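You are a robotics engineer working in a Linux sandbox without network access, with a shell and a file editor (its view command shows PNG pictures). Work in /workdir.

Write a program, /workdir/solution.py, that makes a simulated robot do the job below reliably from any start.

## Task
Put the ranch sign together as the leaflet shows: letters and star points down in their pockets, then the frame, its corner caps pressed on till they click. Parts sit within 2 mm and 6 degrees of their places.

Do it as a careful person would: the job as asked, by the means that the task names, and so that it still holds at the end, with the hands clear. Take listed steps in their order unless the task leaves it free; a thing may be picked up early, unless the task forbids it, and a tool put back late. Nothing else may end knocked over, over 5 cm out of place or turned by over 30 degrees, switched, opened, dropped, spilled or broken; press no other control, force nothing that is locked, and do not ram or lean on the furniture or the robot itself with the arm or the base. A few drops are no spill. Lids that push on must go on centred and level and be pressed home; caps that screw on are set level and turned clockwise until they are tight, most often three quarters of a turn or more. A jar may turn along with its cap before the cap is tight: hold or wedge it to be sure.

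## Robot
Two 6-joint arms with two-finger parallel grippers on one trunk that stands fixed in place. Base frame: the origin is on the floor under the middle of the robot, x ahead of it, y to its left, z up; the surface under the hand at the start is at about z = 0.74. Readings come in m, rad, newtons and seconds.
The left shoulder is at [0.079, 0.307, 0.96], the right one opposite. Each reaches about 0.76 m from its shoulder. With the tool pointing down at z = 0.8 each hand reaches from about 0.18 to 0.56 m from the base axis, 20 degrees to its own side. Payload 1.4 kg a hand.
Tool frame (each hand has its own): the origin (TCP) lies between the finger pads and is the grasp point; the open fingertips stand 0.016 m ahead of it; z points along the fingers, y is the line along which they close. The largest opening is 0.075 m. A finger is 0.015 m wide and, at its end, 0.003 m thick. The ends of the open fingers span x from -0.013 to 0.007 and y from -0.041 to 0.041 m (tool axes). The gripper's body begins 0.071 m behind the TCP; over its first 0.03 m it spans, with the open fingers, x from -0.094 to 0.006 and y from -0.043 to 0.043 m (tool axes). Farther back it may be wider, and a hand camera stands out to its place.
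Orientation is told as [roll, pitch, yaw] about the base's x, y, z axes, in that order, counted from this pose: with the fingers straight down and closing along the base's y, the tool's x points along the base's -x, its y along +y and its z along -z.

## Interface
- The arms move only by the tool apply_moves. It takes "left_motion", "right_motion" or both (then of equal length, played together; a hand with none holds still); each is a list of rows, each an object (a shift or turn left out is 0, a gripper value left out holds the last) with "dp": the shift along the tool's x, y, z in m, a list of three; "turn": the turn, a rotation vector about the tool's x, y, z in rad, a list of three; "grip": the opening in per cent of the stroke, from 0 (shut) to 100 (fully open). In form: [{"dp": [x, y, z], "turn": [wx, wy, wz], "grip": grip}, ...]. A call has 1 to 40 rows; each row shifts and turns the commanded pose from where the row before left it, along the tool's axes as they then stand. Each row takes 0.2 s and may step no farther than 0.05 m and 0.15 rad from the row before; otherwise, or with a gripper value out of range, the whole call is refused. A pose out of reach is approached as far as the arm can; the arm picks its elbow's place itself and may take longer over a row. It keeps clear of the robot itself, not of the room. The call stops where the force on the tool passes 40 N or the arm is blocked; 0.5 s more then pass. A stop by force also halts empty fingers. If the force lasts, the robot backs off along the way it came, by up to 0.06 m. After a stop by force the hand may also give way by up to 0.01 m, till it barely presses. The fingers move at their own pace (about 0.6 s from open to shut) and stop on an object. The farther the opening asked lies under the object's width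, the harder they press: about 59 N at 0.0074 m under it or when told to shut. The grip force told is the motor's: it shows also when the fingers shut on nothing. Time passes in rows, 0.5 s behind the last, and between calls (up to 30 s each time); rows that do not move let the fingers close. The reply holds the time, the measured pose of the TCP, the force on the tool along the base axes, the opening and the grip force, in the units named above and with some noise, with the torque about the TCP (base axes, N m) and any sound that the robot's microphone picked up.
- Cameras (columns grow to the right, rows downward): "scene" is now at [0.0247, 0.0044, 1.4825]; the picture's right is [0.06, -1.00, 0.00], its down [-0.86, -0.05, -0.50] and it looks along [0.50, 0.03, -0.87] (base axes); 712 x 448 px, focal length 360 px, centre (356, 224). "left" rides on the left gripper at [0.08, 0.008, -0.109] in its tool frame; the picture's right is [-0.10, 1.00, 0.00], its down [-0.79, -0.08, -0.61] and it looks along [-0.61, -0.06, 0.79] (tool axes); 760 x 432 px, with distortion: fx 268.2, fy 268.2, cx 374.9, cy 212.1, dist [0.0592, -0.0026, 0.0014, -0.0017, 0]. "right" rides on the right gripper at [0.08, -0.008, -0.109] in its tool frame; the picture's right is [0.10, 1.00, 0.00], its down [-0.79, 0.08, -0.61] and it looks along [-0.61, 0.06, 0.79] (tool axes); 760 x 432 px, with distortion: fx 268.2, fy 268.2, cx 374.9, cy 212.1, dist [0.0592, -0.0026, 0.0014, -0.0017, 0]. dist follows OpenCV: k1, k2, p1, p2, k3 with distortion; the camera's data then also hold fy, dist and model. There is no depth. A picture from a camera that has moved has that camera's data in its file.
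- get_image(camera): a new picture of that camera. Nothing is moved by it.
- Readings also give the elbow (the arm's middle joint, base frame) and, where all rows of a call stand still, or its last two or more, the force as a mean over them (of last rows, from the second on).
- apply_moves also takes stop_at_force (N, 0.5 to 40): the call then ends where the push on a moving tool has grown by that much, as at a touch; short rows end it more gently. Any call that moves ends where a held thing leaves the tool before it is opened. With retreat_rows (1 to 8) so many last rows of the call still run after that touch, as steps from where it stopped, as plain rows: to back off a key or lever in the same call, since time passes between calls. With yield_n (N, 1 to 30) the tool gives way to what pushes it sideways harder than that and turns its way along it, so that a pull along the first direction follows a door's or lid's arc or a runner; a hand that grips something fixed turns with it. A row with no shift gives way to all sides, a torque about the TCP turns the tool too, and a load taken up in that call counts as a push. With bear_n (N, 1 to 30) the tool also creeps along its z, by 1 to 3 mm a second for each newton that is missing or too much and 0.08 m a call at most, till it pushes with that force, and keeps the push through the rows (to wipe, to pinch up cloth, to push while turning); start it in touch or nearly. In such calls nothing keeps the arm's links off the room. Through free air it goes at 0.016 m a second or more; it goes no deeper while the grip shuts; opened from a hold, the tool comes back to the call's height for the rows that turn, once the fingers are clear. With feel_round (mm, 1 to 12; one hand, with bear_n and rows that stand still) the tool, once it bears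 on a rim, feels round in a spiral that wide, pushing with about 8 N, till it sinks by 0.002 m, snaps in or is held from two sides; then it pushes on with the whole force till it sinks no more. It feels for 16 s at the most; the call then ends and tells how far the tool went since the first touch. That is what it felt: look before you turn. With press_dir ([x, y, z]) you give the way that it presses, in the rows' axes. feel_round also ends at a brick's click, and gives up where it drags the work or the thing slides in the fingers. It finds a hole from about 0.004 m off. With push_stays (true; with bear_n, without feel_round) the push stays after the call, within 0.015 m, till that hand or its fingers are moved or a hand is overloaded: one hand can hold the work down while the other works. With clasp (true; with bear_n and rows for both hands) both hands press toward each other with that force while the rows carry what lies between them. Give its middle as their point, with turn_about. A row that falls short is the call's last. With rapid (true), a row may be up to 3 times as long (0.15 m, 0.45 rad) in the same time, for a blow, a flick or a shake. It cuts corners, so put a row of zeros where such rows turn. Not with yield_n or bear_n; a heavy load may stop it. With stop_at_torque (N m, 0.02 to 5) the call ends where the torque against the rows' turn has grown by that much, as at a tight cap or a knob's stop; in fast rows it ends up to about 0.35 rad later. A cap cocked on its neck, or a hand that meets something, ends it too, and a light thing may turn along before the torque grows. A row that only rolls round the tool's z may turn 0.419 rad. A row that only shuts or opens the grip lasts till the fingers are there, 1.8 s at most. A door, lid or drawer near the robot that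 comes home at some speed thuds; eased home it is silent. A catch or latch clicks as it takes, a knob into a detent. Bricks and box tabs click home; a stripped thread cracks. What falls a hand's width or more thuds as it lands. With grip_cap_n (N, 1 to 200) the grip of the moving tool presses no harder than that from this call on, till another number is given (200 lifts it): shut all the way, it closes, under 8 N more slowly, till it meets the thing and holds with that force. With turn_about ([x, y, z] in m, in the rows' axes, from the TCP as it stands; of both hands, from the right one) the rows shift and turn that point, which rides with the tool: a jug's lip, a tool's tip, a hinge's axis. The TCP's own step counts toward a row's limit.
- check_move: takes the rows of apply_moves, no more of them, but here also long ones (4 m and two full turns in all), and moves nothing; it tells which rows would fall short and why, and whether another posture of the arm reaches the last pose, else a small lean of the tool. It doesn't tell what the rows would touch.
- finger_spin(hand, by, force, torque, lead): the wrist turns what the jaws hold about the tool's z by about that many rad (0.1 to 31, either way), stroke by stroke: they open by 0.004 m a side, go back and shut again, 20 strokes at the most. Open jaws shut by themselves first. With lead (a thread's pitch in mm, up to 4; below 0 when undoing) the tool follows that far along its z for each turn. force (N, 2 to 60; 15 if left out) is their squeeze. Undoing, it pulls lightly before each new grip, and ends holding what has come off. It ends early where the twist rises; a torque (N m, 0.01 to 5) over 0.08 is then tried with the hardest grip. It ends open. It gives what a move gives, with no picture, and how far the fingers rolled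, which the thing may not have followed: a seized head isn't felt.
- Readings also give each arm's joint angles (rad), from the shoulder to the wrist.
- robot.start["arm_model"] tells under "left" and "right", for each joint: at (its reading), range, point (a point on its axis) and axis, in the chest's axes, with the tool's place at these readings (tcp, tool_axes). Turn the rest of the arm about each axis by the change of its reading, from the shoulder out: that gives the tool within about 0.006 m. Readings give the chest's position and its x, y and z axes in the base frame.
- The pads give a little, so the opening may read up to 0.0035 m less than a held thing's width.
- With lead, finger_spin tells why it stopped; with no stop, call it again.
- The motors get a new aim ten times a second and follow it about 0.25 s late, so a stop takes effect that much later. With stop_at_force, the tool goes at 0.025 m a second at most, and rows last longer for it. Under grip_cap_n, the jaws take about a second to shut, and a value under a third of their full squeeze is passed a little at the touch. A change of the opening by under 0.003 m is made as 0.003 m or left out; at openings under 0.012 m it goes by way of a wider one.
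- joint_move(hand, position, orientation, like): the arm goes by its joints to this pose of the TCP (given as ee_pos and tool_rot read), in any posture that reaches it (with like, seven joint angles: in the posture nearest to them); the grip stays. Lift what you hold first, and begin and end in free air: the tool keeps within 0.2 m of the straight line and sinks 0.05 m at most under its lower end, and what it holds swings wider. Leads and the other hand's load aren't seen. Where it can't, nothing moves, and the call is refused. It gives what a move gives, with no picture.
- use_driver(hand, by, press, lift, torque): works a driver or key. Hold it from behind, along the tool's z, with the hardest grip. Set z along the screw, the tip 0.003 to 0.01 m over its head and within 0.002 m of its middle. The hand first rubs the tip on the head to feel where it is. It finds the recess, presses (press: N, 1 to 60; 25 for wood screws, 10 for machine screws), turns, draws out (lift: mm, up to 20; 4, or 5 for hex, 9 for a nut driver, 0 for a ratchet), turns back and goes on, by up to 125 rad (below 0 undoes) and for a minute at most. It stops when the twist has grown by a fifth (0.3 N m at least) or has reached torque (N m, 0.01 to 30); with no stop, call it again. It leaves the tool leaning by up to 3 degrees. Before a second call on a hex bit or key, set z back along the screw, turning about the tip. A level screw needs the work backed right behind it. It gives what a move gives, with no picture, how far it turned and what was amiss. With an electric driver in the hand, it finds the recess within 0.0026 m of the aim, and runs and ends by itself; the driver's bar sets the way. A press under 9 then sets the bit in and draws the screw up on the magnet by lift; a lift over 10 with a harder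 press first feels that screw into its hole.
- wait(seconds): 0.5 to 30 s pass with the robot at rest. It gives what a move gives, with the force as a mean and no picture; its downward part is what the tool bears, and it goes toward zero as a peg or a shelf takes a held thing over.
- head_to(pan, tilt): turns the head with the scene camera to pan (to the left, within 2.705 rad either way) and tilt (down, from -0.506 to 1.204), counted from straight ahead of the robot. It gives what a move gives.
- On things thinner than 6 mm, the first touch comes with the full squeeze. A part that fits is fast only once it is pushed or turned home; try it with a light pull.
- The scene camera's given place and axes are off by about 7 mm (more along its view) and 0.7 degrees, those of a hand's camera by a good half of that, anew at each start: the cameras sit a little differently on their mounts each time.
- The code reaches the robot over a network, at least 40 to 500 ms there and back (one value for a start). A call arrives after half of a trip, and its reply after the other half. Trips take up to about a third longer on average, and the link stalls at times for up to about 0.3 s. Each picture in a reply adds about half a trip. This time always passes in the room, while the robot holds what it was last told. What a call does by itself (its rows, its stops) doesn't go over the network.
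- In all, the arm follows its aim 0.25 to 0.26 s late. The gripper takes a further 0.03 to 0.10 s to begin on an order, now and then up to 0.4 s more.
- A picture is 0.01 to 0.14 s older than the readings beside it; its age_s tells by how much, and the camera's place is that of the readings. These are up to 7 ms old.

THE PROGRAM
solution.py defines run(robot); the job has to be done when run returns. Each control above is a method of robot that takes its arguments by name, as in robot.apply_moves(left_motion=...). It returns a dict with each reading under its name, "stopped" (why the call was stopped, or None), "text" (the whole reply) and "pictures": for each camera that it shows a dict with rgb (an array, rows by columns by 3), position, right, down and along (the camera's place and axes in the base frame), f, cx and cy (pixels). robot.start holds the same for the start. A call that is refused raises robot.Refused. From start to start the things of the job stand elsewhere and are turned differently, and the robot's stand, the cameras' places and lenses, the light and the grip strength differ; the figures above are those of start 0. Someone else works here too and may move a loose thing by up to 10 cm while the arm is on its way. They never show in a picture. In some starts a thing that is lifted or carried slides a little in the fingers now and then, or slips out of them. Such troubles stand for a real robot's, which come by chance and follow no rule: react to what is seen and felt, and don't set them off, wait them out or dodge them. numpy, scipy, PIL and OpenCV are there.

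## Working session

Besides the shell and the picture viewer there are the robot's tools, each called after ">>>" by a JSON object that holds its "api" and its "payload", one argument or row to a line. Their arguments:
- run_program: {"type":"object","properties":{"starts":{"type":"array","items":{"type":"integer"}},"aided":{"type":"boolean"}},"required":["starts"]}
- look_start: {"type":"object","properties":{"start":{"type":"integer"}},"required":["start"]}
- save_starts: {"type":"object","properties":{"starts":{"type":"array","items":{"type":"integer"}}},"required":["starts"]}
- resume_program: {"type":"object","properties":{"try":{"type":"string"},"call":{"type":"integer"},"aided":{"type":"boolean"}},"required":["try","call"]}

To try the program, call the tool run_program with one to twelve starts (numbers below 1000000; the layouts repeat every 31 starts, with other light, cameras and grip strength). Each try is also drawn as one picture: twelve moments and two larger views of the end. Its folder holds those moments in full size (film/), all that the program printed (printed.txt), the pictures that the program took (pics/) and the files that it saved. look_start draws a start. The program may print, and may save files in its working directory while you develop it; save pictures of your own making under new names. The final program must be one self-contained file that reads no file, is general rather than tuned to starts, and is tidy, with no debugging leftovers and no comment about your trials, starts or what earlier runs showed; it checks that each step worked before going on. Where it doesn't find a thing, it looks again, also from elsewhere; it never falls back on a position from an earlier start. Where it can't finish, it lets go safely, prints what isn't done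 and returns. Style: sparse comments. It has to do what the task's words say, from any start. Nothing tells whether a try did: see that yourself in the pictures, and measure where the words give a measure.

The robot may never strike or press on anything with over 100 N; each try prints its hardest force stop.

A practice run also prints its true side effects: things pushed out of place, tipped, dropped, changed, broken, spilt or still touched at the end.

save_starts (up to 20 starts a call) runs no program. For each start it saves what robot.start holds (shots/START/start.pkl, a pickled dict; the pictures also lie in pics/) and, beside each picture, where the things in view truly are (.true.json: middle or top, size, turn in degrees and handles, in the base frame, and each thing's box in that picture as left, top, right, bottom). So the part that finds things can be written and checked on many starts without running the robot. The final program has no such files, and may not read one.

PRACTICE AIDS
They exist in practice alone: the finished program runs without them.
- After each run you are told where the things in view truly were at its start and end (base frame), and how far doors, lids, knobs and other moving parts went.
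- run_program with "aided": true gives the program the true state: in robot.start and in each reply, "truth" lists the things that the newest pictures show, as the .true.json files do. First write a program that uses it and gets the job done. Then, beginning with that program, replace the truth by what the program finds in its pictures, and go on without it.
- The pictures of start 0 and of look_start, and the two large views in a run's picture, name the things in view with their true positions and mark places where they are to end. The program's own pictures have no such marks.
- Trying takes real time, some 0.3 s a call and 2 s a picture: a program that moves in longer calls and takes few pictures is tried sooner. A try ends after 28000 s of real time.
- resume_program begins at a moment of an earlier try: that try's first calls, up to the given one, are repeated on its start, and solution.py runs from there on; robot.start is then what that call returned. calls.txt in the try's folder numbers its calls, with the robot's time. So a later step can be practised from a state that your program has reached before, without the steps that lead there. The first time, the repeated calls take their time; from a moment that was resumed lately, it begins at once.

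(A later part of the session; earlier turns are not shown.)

View /workdir/view/c.png

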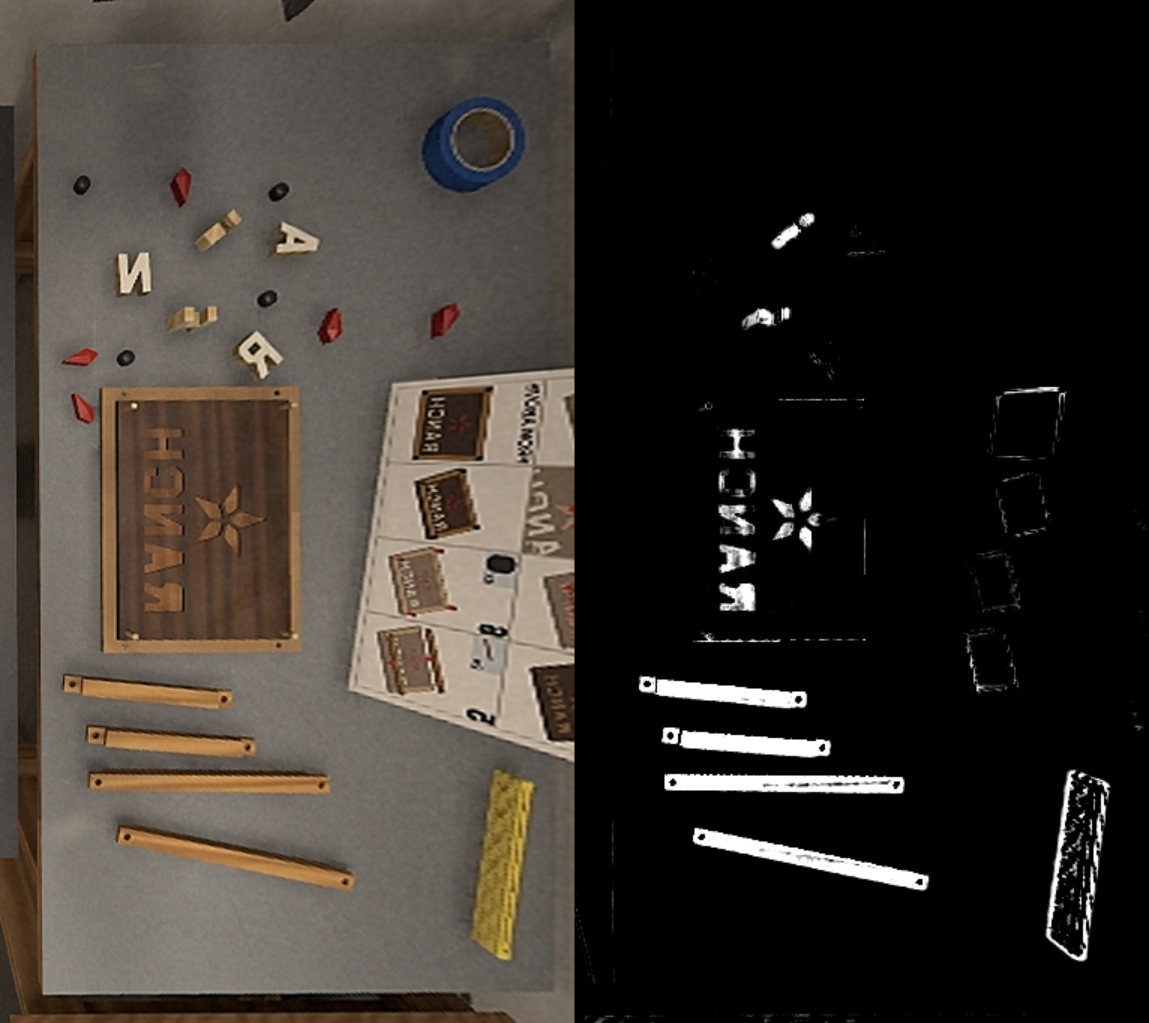

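```bash
cd /workdir; ls; wc -l src/*.py; diff -r src src_064 | wc -l; cat src/g_survey.py
```

```text
dev
final_034.py
final_051.py
final_058.py
pics
runs
shots
solution.py
src
src_015
src_016
src_017
src_021
src_026
src_027
src_031
src_041
src_047
src_051
src_058
src_064
start0
view
   103 src/a_geom.py
    72 src/b_mesh.py
   177 src/c_parts.py
   226 src/d_view.py
   331 src/e_arm.py
   305 src/f_bench.py
   239 src/g_survey.py
   420 src/h_plan.py
   497 src/i_job.py
  2370 total
164


# ---------------------------------------------------------------- the table from the head's camera

CELL = 0.002
TABLE = np.array([(-0.64, -0.218), (0.64, -0.218), (0.64, 0.46), (-0.64, 0.46)])


def ramp(x, zero, one):
    return np.clip((x - zero) / (one - zero), 0, 1).astype(np.float32)


def disc(size):
    return cv2.getStructuringElement(cv2.MORPH_ELLIPSE, (size, size))


def blobs(mask, least):
    _, labels, stats, _ = cv2.connectedComponentsWithStats(mask.astype(np.uint8))
    return [np.argwhere(labels == k)[:, ::-1] for k in np.argsort(-stats[:, 4]) if k and stats[k, 4] >= least]


class Chart:
    """A picture laid flat on a level plane; columns run along x and rows along y."""

    def __init__(self, view, camera, low, high, z, cell=CELL):
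        self.eye, self.low, self.z, self.cell = camera[:3, 3], np.array(low), z, cell
        self.xy = np.stack(np.meshgrid(*(np.arange(a, b, cell) for a, b in zip(low, high))), -1)
        uv = view.project(apply(inv(camera), np.insert(self.xy, 2, z, -1)))
        self.rgb, self.seen = view.read(uv.clip(-1e4, 1e4), view.rgb), view.inside(uv)

    def cast(self, X, z):
        """Where the rays through these points meet another height."""
        return self.eye + (X - self.eye) * (self.eye[2] - z) / np.maximum(self.eye[2] - X[..., 2:], 0.02)

    def cells(self, X):
        return (self.cast(X, self.z)[..., :2] - self.low) / self.cell

    def point(self, cell, z):
        return self.cast(np.insert(self.low + np.array(cell) * self.cell, 2, self.z, -1), z)

    def cover(self, X, grow=0):
        mask = np.zeros(self.seen.shape, np.uint8)
        cv2.fillConvexPoly(mask, np.round(hull(self.cells(X))).astype(np.int32), 1)
        return cv2.dilate(mask, disc(1 + 2 * grow)) > 0

    def turned(self, image, yaw):
        """The image turned so that the direction yaw runs along its rows, and the way back."""
        size = int(np.hypot(*image.shape))
        M = np.c_[rz(yaw)[:2, :2], np.array(image.shape[::-1]) / 2 - rz(yaw)[:2, :2] @ (size / 2, size / 2)]
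        return cv2.warpAffine(image, M, (size, size), flags=cv2.INTER_LINEAR | cv2.WARP_INVERSE_MAP), M


def best_of(score):
    _, top, _, at = cv2.minMaxLoc(score)
    return top, np.array(at, float)


def find_board(view):
    chart = Chart(view, view.told, (0.22, -0.4), (0.85, 0.5), FACE_Z, 0.004)
    r, g, b = np.moveaxis(chart.rgb / np.median(chart.rgb[chart.seen], 0), -1, 0)
    brown, found = np.float32((r > 1.25 * b) & (r > 1.1 * g) & chart.seen), []
    for yaw in np.arange(-120, -59, 4) * DEG:
        image, back = chart.turned(brown, yaw)
        top, at = best_of(2 * cv2.blur(image, (89, 67)) - cv2.blur(image, (99, 77)))
        found.append((top, yaw, *chart.point(back @ (*at, 1), FACE_Z)))
    _, yaw, x, y, z = max(found)
    return flat(x, y, z, yaw)


class Survey:
    """Finds the loose parts, and whatever else stands on the table, by their colours and outlines."""

    def __init__(self, view, bench=None, hands=(), camera=None, kinds=KINDS):
        self.view, self.bench, self.kinds = view, bench or Bench(find_board(view)), kinds
        self.camera = self.aim_camera(bench is None) if camera is None else camera
        if self.camera is None:
            return
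        bench = self.bench
        table = apply(bench.board, np.insert(TABLE, 2, TABLE_Z - FACE_Z, 1))
        chart = self.chart = Chart(view, self.camera, table.min(0)[:2] - 0.05, table.max(0)[:2] + 0.03, FACE_Z)
        self.known = (chart.cover(table) | chart.cover(table + (0, 0, 0.018))) & chart.seen
        self.board = chart.cover(apply(bench.board, BOARD.V), 1)
        self.open = ~self.board | chart.cover(apply(bench.board, np.insert(box(0.16, 0.114), 2, 0, 1)))
        r, g, b = np.moveaxis(chart.rgb / self.table_grey(), -1, 0)
        brightest = np.maximum(r, np.maximum(g, b))
        self.cream, self.red = ramp(np.minimum(g, b), 1.12, 1.42), ramp(r - 1.9 * g + 0.5 * b, -0.1, 0.2)
        self.wood = ramp(r - b, 0.25, 0.5) * ramp(g, 0.7, 0.9) * ramp(np.abs(b / (g + 0.01) - 0.68), 0.17, 0.1)
        self.dark = ramp(brightest, 0.72, 0.5) * ramp(r - b, 0.2, 0.08)
        self.vivid = brightest - np.minimum(r, np.minimum(g, b)) > 0.35
        self.known &= cv2.morphologyEx(np.uint8(brightest < 0.62) * ~self.board, cv2.MORPH_OPEN, disc(17)) == 0
        if camera is None:
            bench.leaflet = self.find_leaflet() or bench.leaflet
        if bench.leaflet:
            self.known &= ~chart.cover(bench.leaflet.sheet, 2)
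        for points in hands:
            self.known &= ~chart.cover(points, 3)
        for part in bench.parts:
            if part.kind.whole in kinds:
                self.known &= ~chart.cover(apply(part.T, part.kind.shape.V), 1)

    def aim_camera(self, first):
        """Where the camera is, by the board's outline. The first picture fixes the board's own place."""
        bench, told = self.bench, self.view.told
        rows = [row for row in bench.scenery(told) if row[2] is True or row[2].place is not None]
        fit = self.view.fit([row[:2] for row in rows], range(len(rows)), inv(told) @ bench.board,
                            spread(15, 15, 8, 0.7, 0.7, 2), (16, 8, 3, 2), 3)
        if fit.share < 0.4:
            return None
        if first:
            bench.board = level(told @ fit.T, FACE_Z)
        return bench.board @ inv(fit.T)

    def table_grey(self):
        rgb, free = self.chart.rgb, self.known & ~self.board
        grey = np.median(rgb[free], 0)
        n = rgb / grey
        bare = np.float32(free & (np.ptp(n, axis=-1) < 0.15) & (n[..., 1] > 0.6) & (n[..., 1] < 1.25))
        return (cv2.blur(rgb * bare[..., None], (41, 41)) + 0.1 * grey) / (cv2.blur(bare, (41, 41)) + 0.1)[..., None]

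    def find_leaflet(self):
        """The upright white sheet, as an obstacle that leans back from its foot."""
        view, chart = self.view, self.chart
        grey = np.median(chart.rgb[self.known & ~self.board], 0)
        white = np.uint8((view.even > np.minimum(1.35 * grey, 235)).all(-1))
        white[int(0.62 * view.h):] = 0
        for pixels in blobs(white, 1500)[:3]:
            outline = np.float32(hull(pixels))
            quad = cv2.approxPolyDP(outline, 0.03 * cv2.arcLength(outline, True), True)[:, 0]
            if len(quad) != 4:
                continue
            quad = quad[np.argsort(-quad[:, 1])]
            rays = apply(self.camera, np.c_[(quad - view.c) / view.f, np.ones(4)])
            A, B, C, D = chart.cast(rays, TABLE_Z)
            if not 0.2 < norm(A - B) < 0.6 or norm(A + B - 2 * self.bench.board[:3, 3]) > 0.9:
                continue
            top = np.clip(chart.eye[2] - (chart.eye[2] - TABLE_Z) * norm(A - B) / norm(C - D), 0.9, 1.1)
            C, D = chart.cast(rays[2:], top)
            along = (B - A) / norm(B - A)
            normal = np.cross(along, (C + D - A - B) / 2)
            normal *= np.sign(normal @ (chart.eye - A)) / norm(normal)
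            back = -0.25 * normal[:2] / norm(normal[:2])
            feet = [A[:2] - 0.005 * along[:2], B[:2] + 0.005 * along[:2]]
            block = Block(feet + [p + back for p in feet], top, (normal, normal @ A + 0.005))
            block.sheet = np.array([A, B, C, D])
            return block

    def stencil(self, kind, T, origin, size):
        """Weights for a part's look at T: for its outline (a letter's face or edge alone), and against a rim round it."""
        shape, fine = kind.shape, np.zeros((4 * size, 4 * size), np.uint8)
        corners = np.round(4 * (self.chart.cells(apply(T, shape.V)) - origin) + 1.5).astype(np.int32)
        if kind.whole not in LETTER_KINDS:
            cv2.fillPoly(fine, [hull(corners)], 255)
        else:
            front = ((apply(inv(T), self.chart.eye) - shape.centres) * shape.normals).sum(1) > 0
            for f in np.flatnonzero(front & (kind.tall | (shape.layers > 0))):
                cv2.fillPoly(fine, [corners[loop] for loop in shape.faces[f][0]], 255 * int(shape.layers[f] != kind.tall))
        inside = cv2.GaussianBlur(cv2.resize(fine, (size, size), interpolation=cv2.INTER_AREA) / np.float32(255),
                                  (0, 0), 0.6)
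        weights = (2 * inside - 1) * cv2.dilate(np.uint8(inside > 0.5), disc(7))
        return np.float32(weights / np.abs(weights).sum())

    def small_parts(self, kinds, colour):
        """Candidates as (score, part) at each patch of this colour."""
        chart, found = self.chart, []
        size = 2 * int(max((kind.radius + kind.height * kind.tall for kind in kinds), default=0) / CELL + 9)
        field = np.pad((2 * colour - 1) * self.known, size)
        solid = cv2.morphologyEx(np.uint8(colour * self.known > 0.5), cv2.MORPH_OPEN, disc(3))
        for cells in blobs(cv2.morphologyEx(solid, cv2.MORPH_CLOSE, disc(5)), 25)[:14]:
            middle = cells.mean(0).round()
            low, high = np.minimum(cells.min(0) + 3, middle - 6), np.maximum(cells.max(0) - 3, middle + 6)
            (x0, y0), (x1, y1) = (low + size // 2).astype(int), (high + 3 * size // 2).astype(int)
            floor = self.bench.floor(chart.point(middle, FACE_Z + 0.01))
            for kind in kinds:
                z = floor + (kind.height if kind.tall else 0.012)
                spot = chart.point(middle, z)
                yaws = np.arange(0, kind.period or 1e-6, 7.5 * DEG)
                scores = np.array([cv2.matchTemplate(field[y0:y1, x0:x1], self.stencil(
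                    kind, flat(*spot[:2], floor, yaw), middle - size // 2, size), cv2.TM_CCORR) for yaw in yaws])
                for _ in range(1 + int(len(cells) * CELL ** 2 > 2.2 * kind.radius ** 2) * 2):
                    k, j, i = np.unravel_index(scores.argmax(), scores.shape)
                    at = chart.point(low + (i, j), z)
                    found.append((scores[k, j, i], Part(kind, flat(*at[:2], floor, yaws[k]))))
                    scores[:, max(j - 6, 0):j + 7, max(i - 6, 0):i + 7] = -1
        return found

    def rails(self):
        chart, found = self.chart, []
        field = np.float32((2 * self.wood - 1) * (self.known & self.open))
        field = cv2.resize(field, None, fx=0.5, fy=0.5, interpolation=cv2.INTER_AREA)
        for yaw in np.arange(0, 180, 1.5) * DEG:
            image, back = chart.turned(field, yaw)
            for kind in (LONG, SHORT):
                n = 2 * int(kind.outline[:, 0].max() / CELL / 2) + 1
                inside, longer, wider = (cv2.boxFilter(image, -1, size, normalize=False)
                                         for size in ((n, 5), (n + 12, 5), (n, 9)))
                score = (0.5 * inside / (5 * n) - 0.3 * (longer - inside) / 60 - 0.2 * (wider - inside) / (4 * n))
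                score[inside < 0.3 * 5 * n] = 0
                for _ in range(3):
                    top, at = best_of(score)
                    if top < 0.4:
                        break
                    cv2.rectangle(score, tuple((at - (n, 3)).astype(int)), tuple((at + (n, 3)).astype(int)), 0, -1)
                    cell = 2 * (back @ (*at, 1)) + 0.5
                    floor = self.bench.floor(chart.point(cell, FACE_Z + 0.016))
                    found.append((top, Part(kind, flat(*chart.point(cell, floor + 0.016)[:2], floor, yaw))))
        return found

    def loose_parts(self):
        """A letter that doesn't show clearly face up is also sought face down and on edge."""
        found = (self.small_parts(LETTER_KINDS, self.cream) + self.small_parts([STAR], self.red)
                 + self.small_parts([CAP], self.dark) + self.rails())
        clear = {p.kind.whole for p in self.bench.parts + self.choose(found, 0.85)}
        lies = [lie for lie in TUMBLED if lie.whole in set(LETTER_KINDS) & set(self.kinds) - clear]
        for tall, colour in ((False, self.cream), (True, self.wood * self.open)):
            rows = self.small_parts([lie for lie in lies if lie.tall == tall], colour)
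            found += [(score - 0.05 - 0.1 * tall, part) for score, part in rows]
        return self.choose(found, 0.45)

    def choose(self, found, least):
        """The best candidates that don't overlap, no more of a kind than are still to be placed."""
        parts, taken = [], np.zeros(self.known.shape, bool)
        for score, part in sorted(found, key=lambda row: -row[0]):
            kind, part.doubted = part.kind.whole, part.kind in TUMBLED
            if (score < least or kind not in self.kinds or any(alike(p, part) for p in self.bench.ruled_out)
                    or sum(p.kind.whole is kind for p in parts + self.bench.parts) >= len(kind.places)):
                continue
            cover = self.chart.cover(apply(part.T, np.insert(part.kind.outline, 2, part.kind.height, 1)))
            if (cover & taken).sum() < 0.25 * cover.sum():
                part.score = score  #DEV
                parts.append(part)
                taken |= cover
        return parts

    def obstacles(self, parts):
        chart, rest = self.chart, (self.vivid | (self.cream > 0.5)) & self.known & ~self.board
        for part in parts:
            rest &= ~chart.cover(apply(part.T, part.kind.shape.V), 4)
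        things = [chart.point(cells, TABLE_Z + 0.012)[:, :2] for cells in blobs(cv2.erode(np.uint8(rest), disc(3)), 60)]
        return [Block(grown(hull(P), 0.003), TABLE_Z + 0.045) for P in things]
```

```bash
cd /workdir; diff -r src_064 src; cat dev/t172.py
```

```text
diff -r src_064/c_parts.py src/c_parts.py
22a23
> CREAM, LETTER_SIDE = (235, 220, 185), (125, 95, 55)
34c35
<     return Shape().prism(LETTERS[name][0], foot, 18, (235, 220, 185), (125, 95, 55), 0, LETTERS[name][1])
---
>     return Shape().prism(LETTERS[name][0], foot, 18, CREAM, LETTER_SIDE, 0, LETTERS[name][1])
63c64
<         self.radius = np.linalg.norm(self.outline, axis=1).max()
---
>         self.radius, self.tall = np.linalg.norm(self.outline, axis=1).max(), height > 30
81c82,83
<     shape.face([list(np.flatnonzero(kind.shape.V[:, 2] == 0)[::-1])], shape.faces[0][1], 0)
---
>     low = np.flatnonzero(kind.shape.V[:, 2] == 0)
>     shape.face([list(run[::-1]) for run in np.split(low, np.flatnonzero(np.diff(low) > 1) + 1)], shape.faces[0][1], 1)
83c85,86
<     lie.upright, lie.pinches = pose(R, -origin), [((R @ pinch - origin / MM)[1], heading) for heading in headings]
---
>     lie.upright, lie.endwise, (x, y, _) = pose(R, -origin), headings[0] == 0, R @ pinch - origin / MM
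>     lie.pinches = [(x, 0, heading) if lie.endwise else (0, y, heading) for heading in headings]
86a90,105
> def tumbled_letters(kind):
>     """The letter on each of its broad edges, and face down if that makes it look different."""
>     lies = [tumbled(kind, (*down, 0), (0, 0, -1), (*pinch, 9), 2 * np.pi / looks) for down, pinch, looks in {
>         "R": (((-1, 0), (13, 9), 1), ((45, 2), (-14.5, 0), 1), ((0, -1), (-3, 21), 1), ((0, 1), (-14.5, -21), 1)),
>         "A": (((0, -1), (0, 20), 2), ((52, 14), (-13.5, -19), 1)),
>         "N": (((-1, 0), (14.5, 0), 1), ((0, -1), (-14, 21), 1)),
>         "C": (((-1, 0), (14.5, 14), 2), ((1, 0), (-14.5, 0), 2), ((0, -1), (0, 20), 1)),
>         "H": (((-1, 0), (14.5, 0), 2), ((0, -1), (14.5, 21), 2))}[kind.name]]
>     if kind.name in "RN":
>         lies.append(tumbled(kind, (0, 0, 1), (1, 0, 0), (-14.5, 0, 9), kind.period, (0, 180)))
>     for lie in lies:
>         painted, lit = lie.shape.layers[:, None] > 0, lie.shape.normals[:, 2:].clip(0, 1)
>         lie.shape.colours = np.where(painted, np.multiply(CREAM, 0.6 + 0.4 * lit), np.multiply(LETTER_SIDE, 1 + 0.75 * lit))
>     return lies
> 
> 
96c115
<         lie.pinches = [(50 - half, 90), (half - 50, 270)]
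---
>         lie.endwise, lie.pinches = False, [(0, 50 - half, 90), (0, half - 50, 270)]
113,114c132
< ON_DOME = tumbled(CAP, (0, 0, 1), (1, 0, 0), (0, 0, 8), 0, (0, 180))
< TUMBLED = [tumbled(CAP, (1, 0, 0), (0, 0, -1), (0, 0, 8)), ON_DOME]
---
> TUMBLED = [tumbled(CAP, (1, 0, 0), (0, 0, -1), (0, 0, 8)), tumbled(CAP, (0, 0, 1), (1, 0, 0), (0, 0, 8), 0, (0, 180))]
118a137
> TUMBLED += [lie for kind in LETTER_KINDS for lie in tumbled_letters(kind)]
diff -r src_064/f_bench.py src/f_bench.py
98,99c98,101
<         blocks += [Block(outline_at(p.kind.outline, p.T), p.T[2, 3] + min(p.kind.height, 0.018),
<                          give=0.002 * (p.place is not None)) for p in self.parts if p is not without]
---
>         for p in self.parts:
>             height = p.kind.height + 0.004 if p.kind.tall else min(p.kind.height, 0.018)
>             if p is not without:
>                 blocks.append(Block(outline_at(p.kind.outline, p.T), p.T[2, 3] + height, None, 0.002 * (p.place is not None)))
diff -r src_064/g_survey.py src/g_survey.py
82a83
>         self.open = ~self.board | chart.cover(apply(bench.board, np.insert(box(0.16, 0.114), 2, 0, 1)))
147,151c148,156
<         """Weights for a part's look at T: for its top or whole outline, and against a rim round it."""
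<         X, fine = apply(T, kind.shape.V), np.zeros((4 * size, 4 * size), np.uint8)
<         cells = self.chart.cells(X) - origin
<         loops = [cells[loop] for loop in kind.shape.faces[-1][0]] if kind in LETTER_KINDS else [hull(cells)]
<         cv2.fillPoly(fine, [np.round(4 * loop + 1.5).astype(np.int32) for loop in loops], 255)
---
>         """Weights for a part's look at T: for its outline (a letter's face or edge alone), and against a rim round it."""
>         shape, fine = kind.shape, np.zeros((4 * size, 4 * size), np.uint8)
>         corners = np.round(4 * (self.chart.cells(apply(T, shape.V)) - origin) + 1.5).astype(np.int32)
>         if kind.whole not in LETTER_KINDS:
>             cv2.fillPoly(fine, [hull(corners)], 255)
>         else:
>             front = ((apply(inv(T), self.chart.eye) - shape.centres) * shape.normals).sum(1) > 0
>             for f in np.flatnonzero(front & (kind.tall | (shape.layers > 0))):
>                 cv2.fillPoly(fine, [corners[loop] for loop in shape.faces[f][0]], 255 * int(shape.layers[f] != kind.tall))
160c165
<         size = 2 * int(kinds[0].radius / CELL + 9)
---
>         size = 2 * int(max((kind.radius + kind.height * kind.tall for kind in kinds), default=0) / CELL + 9)
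168d172
<             spot = chart.point(middle, floor + 0.012)
169a174,175
>                 z = floor + (kind.height if kind.tall else 0.012)
>                 spot = chart.point(middle, z)
175c181
<                     at = chart.point(low + (i, j), floor + 0.012)
---
>                     at = chart.point(low + (i, j), z)
182,183c188
<         face = chart.cover(apply(self.bench.board, np.insert(box(0.16, 0.114), 2, 0, 1)), 0)
<         field = np.float32((2 * self.wood - 1) * (self.known & (face | ~self.board)))
---
>         field = np.float32((2 * self.wood - 1) * (self.known & self.open))
204c209
<         """The best candidates that don't overlap, no more of a kind than are still to be placed."""
---
>         """A letter that doesn't show clearly face up is also sought face down and on edge."""
206a212,220
>         clear = {p.kind.whole for p in self.bench.parts + self.choose(found, 0.85)}
>         lies = [lie for lie in TUMBLED if lie.whole in set(LETTER_KINDS) & set(self.kinds) - clear]
>         for tall, colour in ((False, self.cream), (True, self.wood * self.open)):
>             rows = self.small_parts([lie for lie in lies if lie.tall == tall], colour)
>             found += [(score - 0.05 - 0.1 * tall, part) for score, part in rows]
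>         return self.choose(found, 0.45)
> 
>     def choose(self, found, least):
>         """The best candidates that don't overlap, no more of a kind than are still to be placed."""
209,210c223,224
<             kind = part.kind
<             if (score < 0.45 or kind not in self.kinds or any(alike(p, part) for p in self.bench.ruled_out)
---
>             kind, part.doubted = part.kind.whole, part.kind in TUMBLED
>             if (score < least or kind not in self.kinds or any(alike(p, part) for p in self.bench.ruled_out)
213c227
<             cover = self.chart.cover(apply(part.T, np.insert(kind.outline, 2, kind.height, 1)))
---
>             cover = self.chart.cover(apply(part.T, np.insert(part.kind.outline, 2, part.kind.height, 1)))
diff -r src_064/h_plan.py src/h_plan.py
25a26,27
> CASINGS = np.array([((-94, -50, -120), (-52, -40, -68), (66, -24, -130)),
>                     ((6, 50, -68), (6, 40, -41), (98, 24, -102))]) * MM
64,65c66,73
< GRASPS.update({lie: grasp_table([(0, y, heading, np.ptp(lie.outline[:, 0]) / MM, 0) for y, heading in lie.pinches],
<                                 7, 17, [0]) for lie in TUMBLED})
---
> 
> 
> def lie_grasps(lie):
>     tip, width = lie.height / MM - 15 if lie.tall else 7, np.ptp(lie.outline[:, int(lie.endwise)]) / MM
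>     return grasp_table([(*pinch, width, 0) for pinch in lie.pinches], tip, tip + 10, [0])
> 
> 
> GRASPS.update({lie: lie_grasps(lie) for lie in TUMBLED})
70,72c78,80
<     R, finger = ry(-(82 if lie is ON_DOME else 62) * DEG), (lie.outline[:, 0].min() - 0.004, 0, 0.007)
<     lowest = np.vstack([lie.shape.V] + [finger] * (lie is not ON_DOME)) @ R[2]
<     return pose(R, (0.012, 0, -lowest.min()))
---
>     R, finger = ry(-(82 if lie.endwise else 62) * DEG), (lie.outline[:, 0].min() - 0.004, 0, 0.007)
>     lowest = np.vstack([lie.shape.V] + [finger] * (not lie.endwise and not lie.tall)) @ R[2]
>     return pose(R, (0.012 + 0.02 * lie.tall, 0, -lowest.min()))
134a143
>     bulky = np.full(len(T), np.inf)
138c147,151
<     return (gap - 0.004 * (HAND_POINTS[:, 2] < -0.02)).min(1)
---
>         if block.top < 0.85:
>             peaks = ((np.insert(block.corners, 2, block.top, 1) - T[near, None, :3, 3]) @ T[near, :3, :3])[:, :, None]
>             outside = np.maximum(CASINGS[0] - peaks, peaks - CASINGS[1]).max(-1).min((1, 2))
>             bulky[near] = np.minimum(bulky[near], outside)
>     return np.minimum((gap - 0.004 * (HAND_POINTS[:, 2] < -0.02)).min(1), bulky - 0.004)
diff -r src_064/i_job.py src/i_job.py
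46c46
<             part.doubted = not first and not any(alike(part, p) for p in before if not p.doubted)
---
>             part.doubted |= not first and not any(alike(part, p) for p in before if not p.doubted)
51c51
<         note('look', bench.board[:2, 3], len(bench.parts), len(bench.others), bool(bench.leaflet), [(p.kind.name, round(float(p.score), 2), p.doubted) for p in found if p.score < 0.7 or p.doubted])  #DEV
---
>         note('look', bench.board[:2, 3], len(bench.parts), len(bench.others), bool(bench.leaflet), [(p.kind.name, (KINDS + TUMBLED).index(p.kind), round(float(p.score), 2), p.doubted) for p in found if p.score < 0.7 or p.doubted])  #DEV
92a93
>                 bench.others = [other for other in bench.others if other.beside(part.T[:3, 3]) > 0.01]
exec(open('t170.py').read().split('k0=')[0])
f0='/workdir/runs/066_start250/pics/004_scene.png'; f=sorted(glob.glob('/workdir/runs/066_start250/pics/*_scene.png'))[-1]
b=Survey(load(f0)).bench
sv=Survey(load(f),b); t0=time.time()
b.parts=sv.loose_parts(); print(time.time()-t0); b.others=sv.obstacles(b.parts); print([o.corners.mean(0) for o in b.others])
print([(p.kind.name,(KINDS+TUMBLED).index(p.kind)-9,round(float(p.score),2),p.T[:2,3].round(3),round(yaw_of(p.T)/DEG)) for p in b.parts if p.kind.whole in LETTER_KINDS])
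rows=sv.small_parts([l for l in TUMBLED if l.tall],sv.wood*sv.open)
print([(p.kind.name,TUMBLED.index(p.kind),round(float(s),2),p.T[:2,3].round(3)) for s,p in sorted(rows,key=lambda r:-r[0])[:40]])
save('c',cv2.resize(np.hstack([sv.chart.rgb,np.repeat(255*(sv.wood*sv.open)[...,None],3,2)]),None,fx=1.5,fy=1.5))
A=arms()
for p in b.parts:
    if p.kind.name in 'RNA' and len(p.kind.name)==1:
        k,T=p.kind,p.T
        for how in (((1, 0, 0), (-14.5, 0, 9)),((-1, 0, 0), (14.5, 0, 9))):
            fake=tumbled(k,(0,0,-1),*how,2*np.pi,(0,180)); TUMBLED.append(fake); GRASPS[fake]=lie_grasps(fake)
            p.kind,p.T=fake,T@inv(fake.upright); P=Planner(b,A,p,Counter()); print(k.name,(P.taking.min(1)).round(1), P.best() is not None)
        p.kind,p.T=k,T
```

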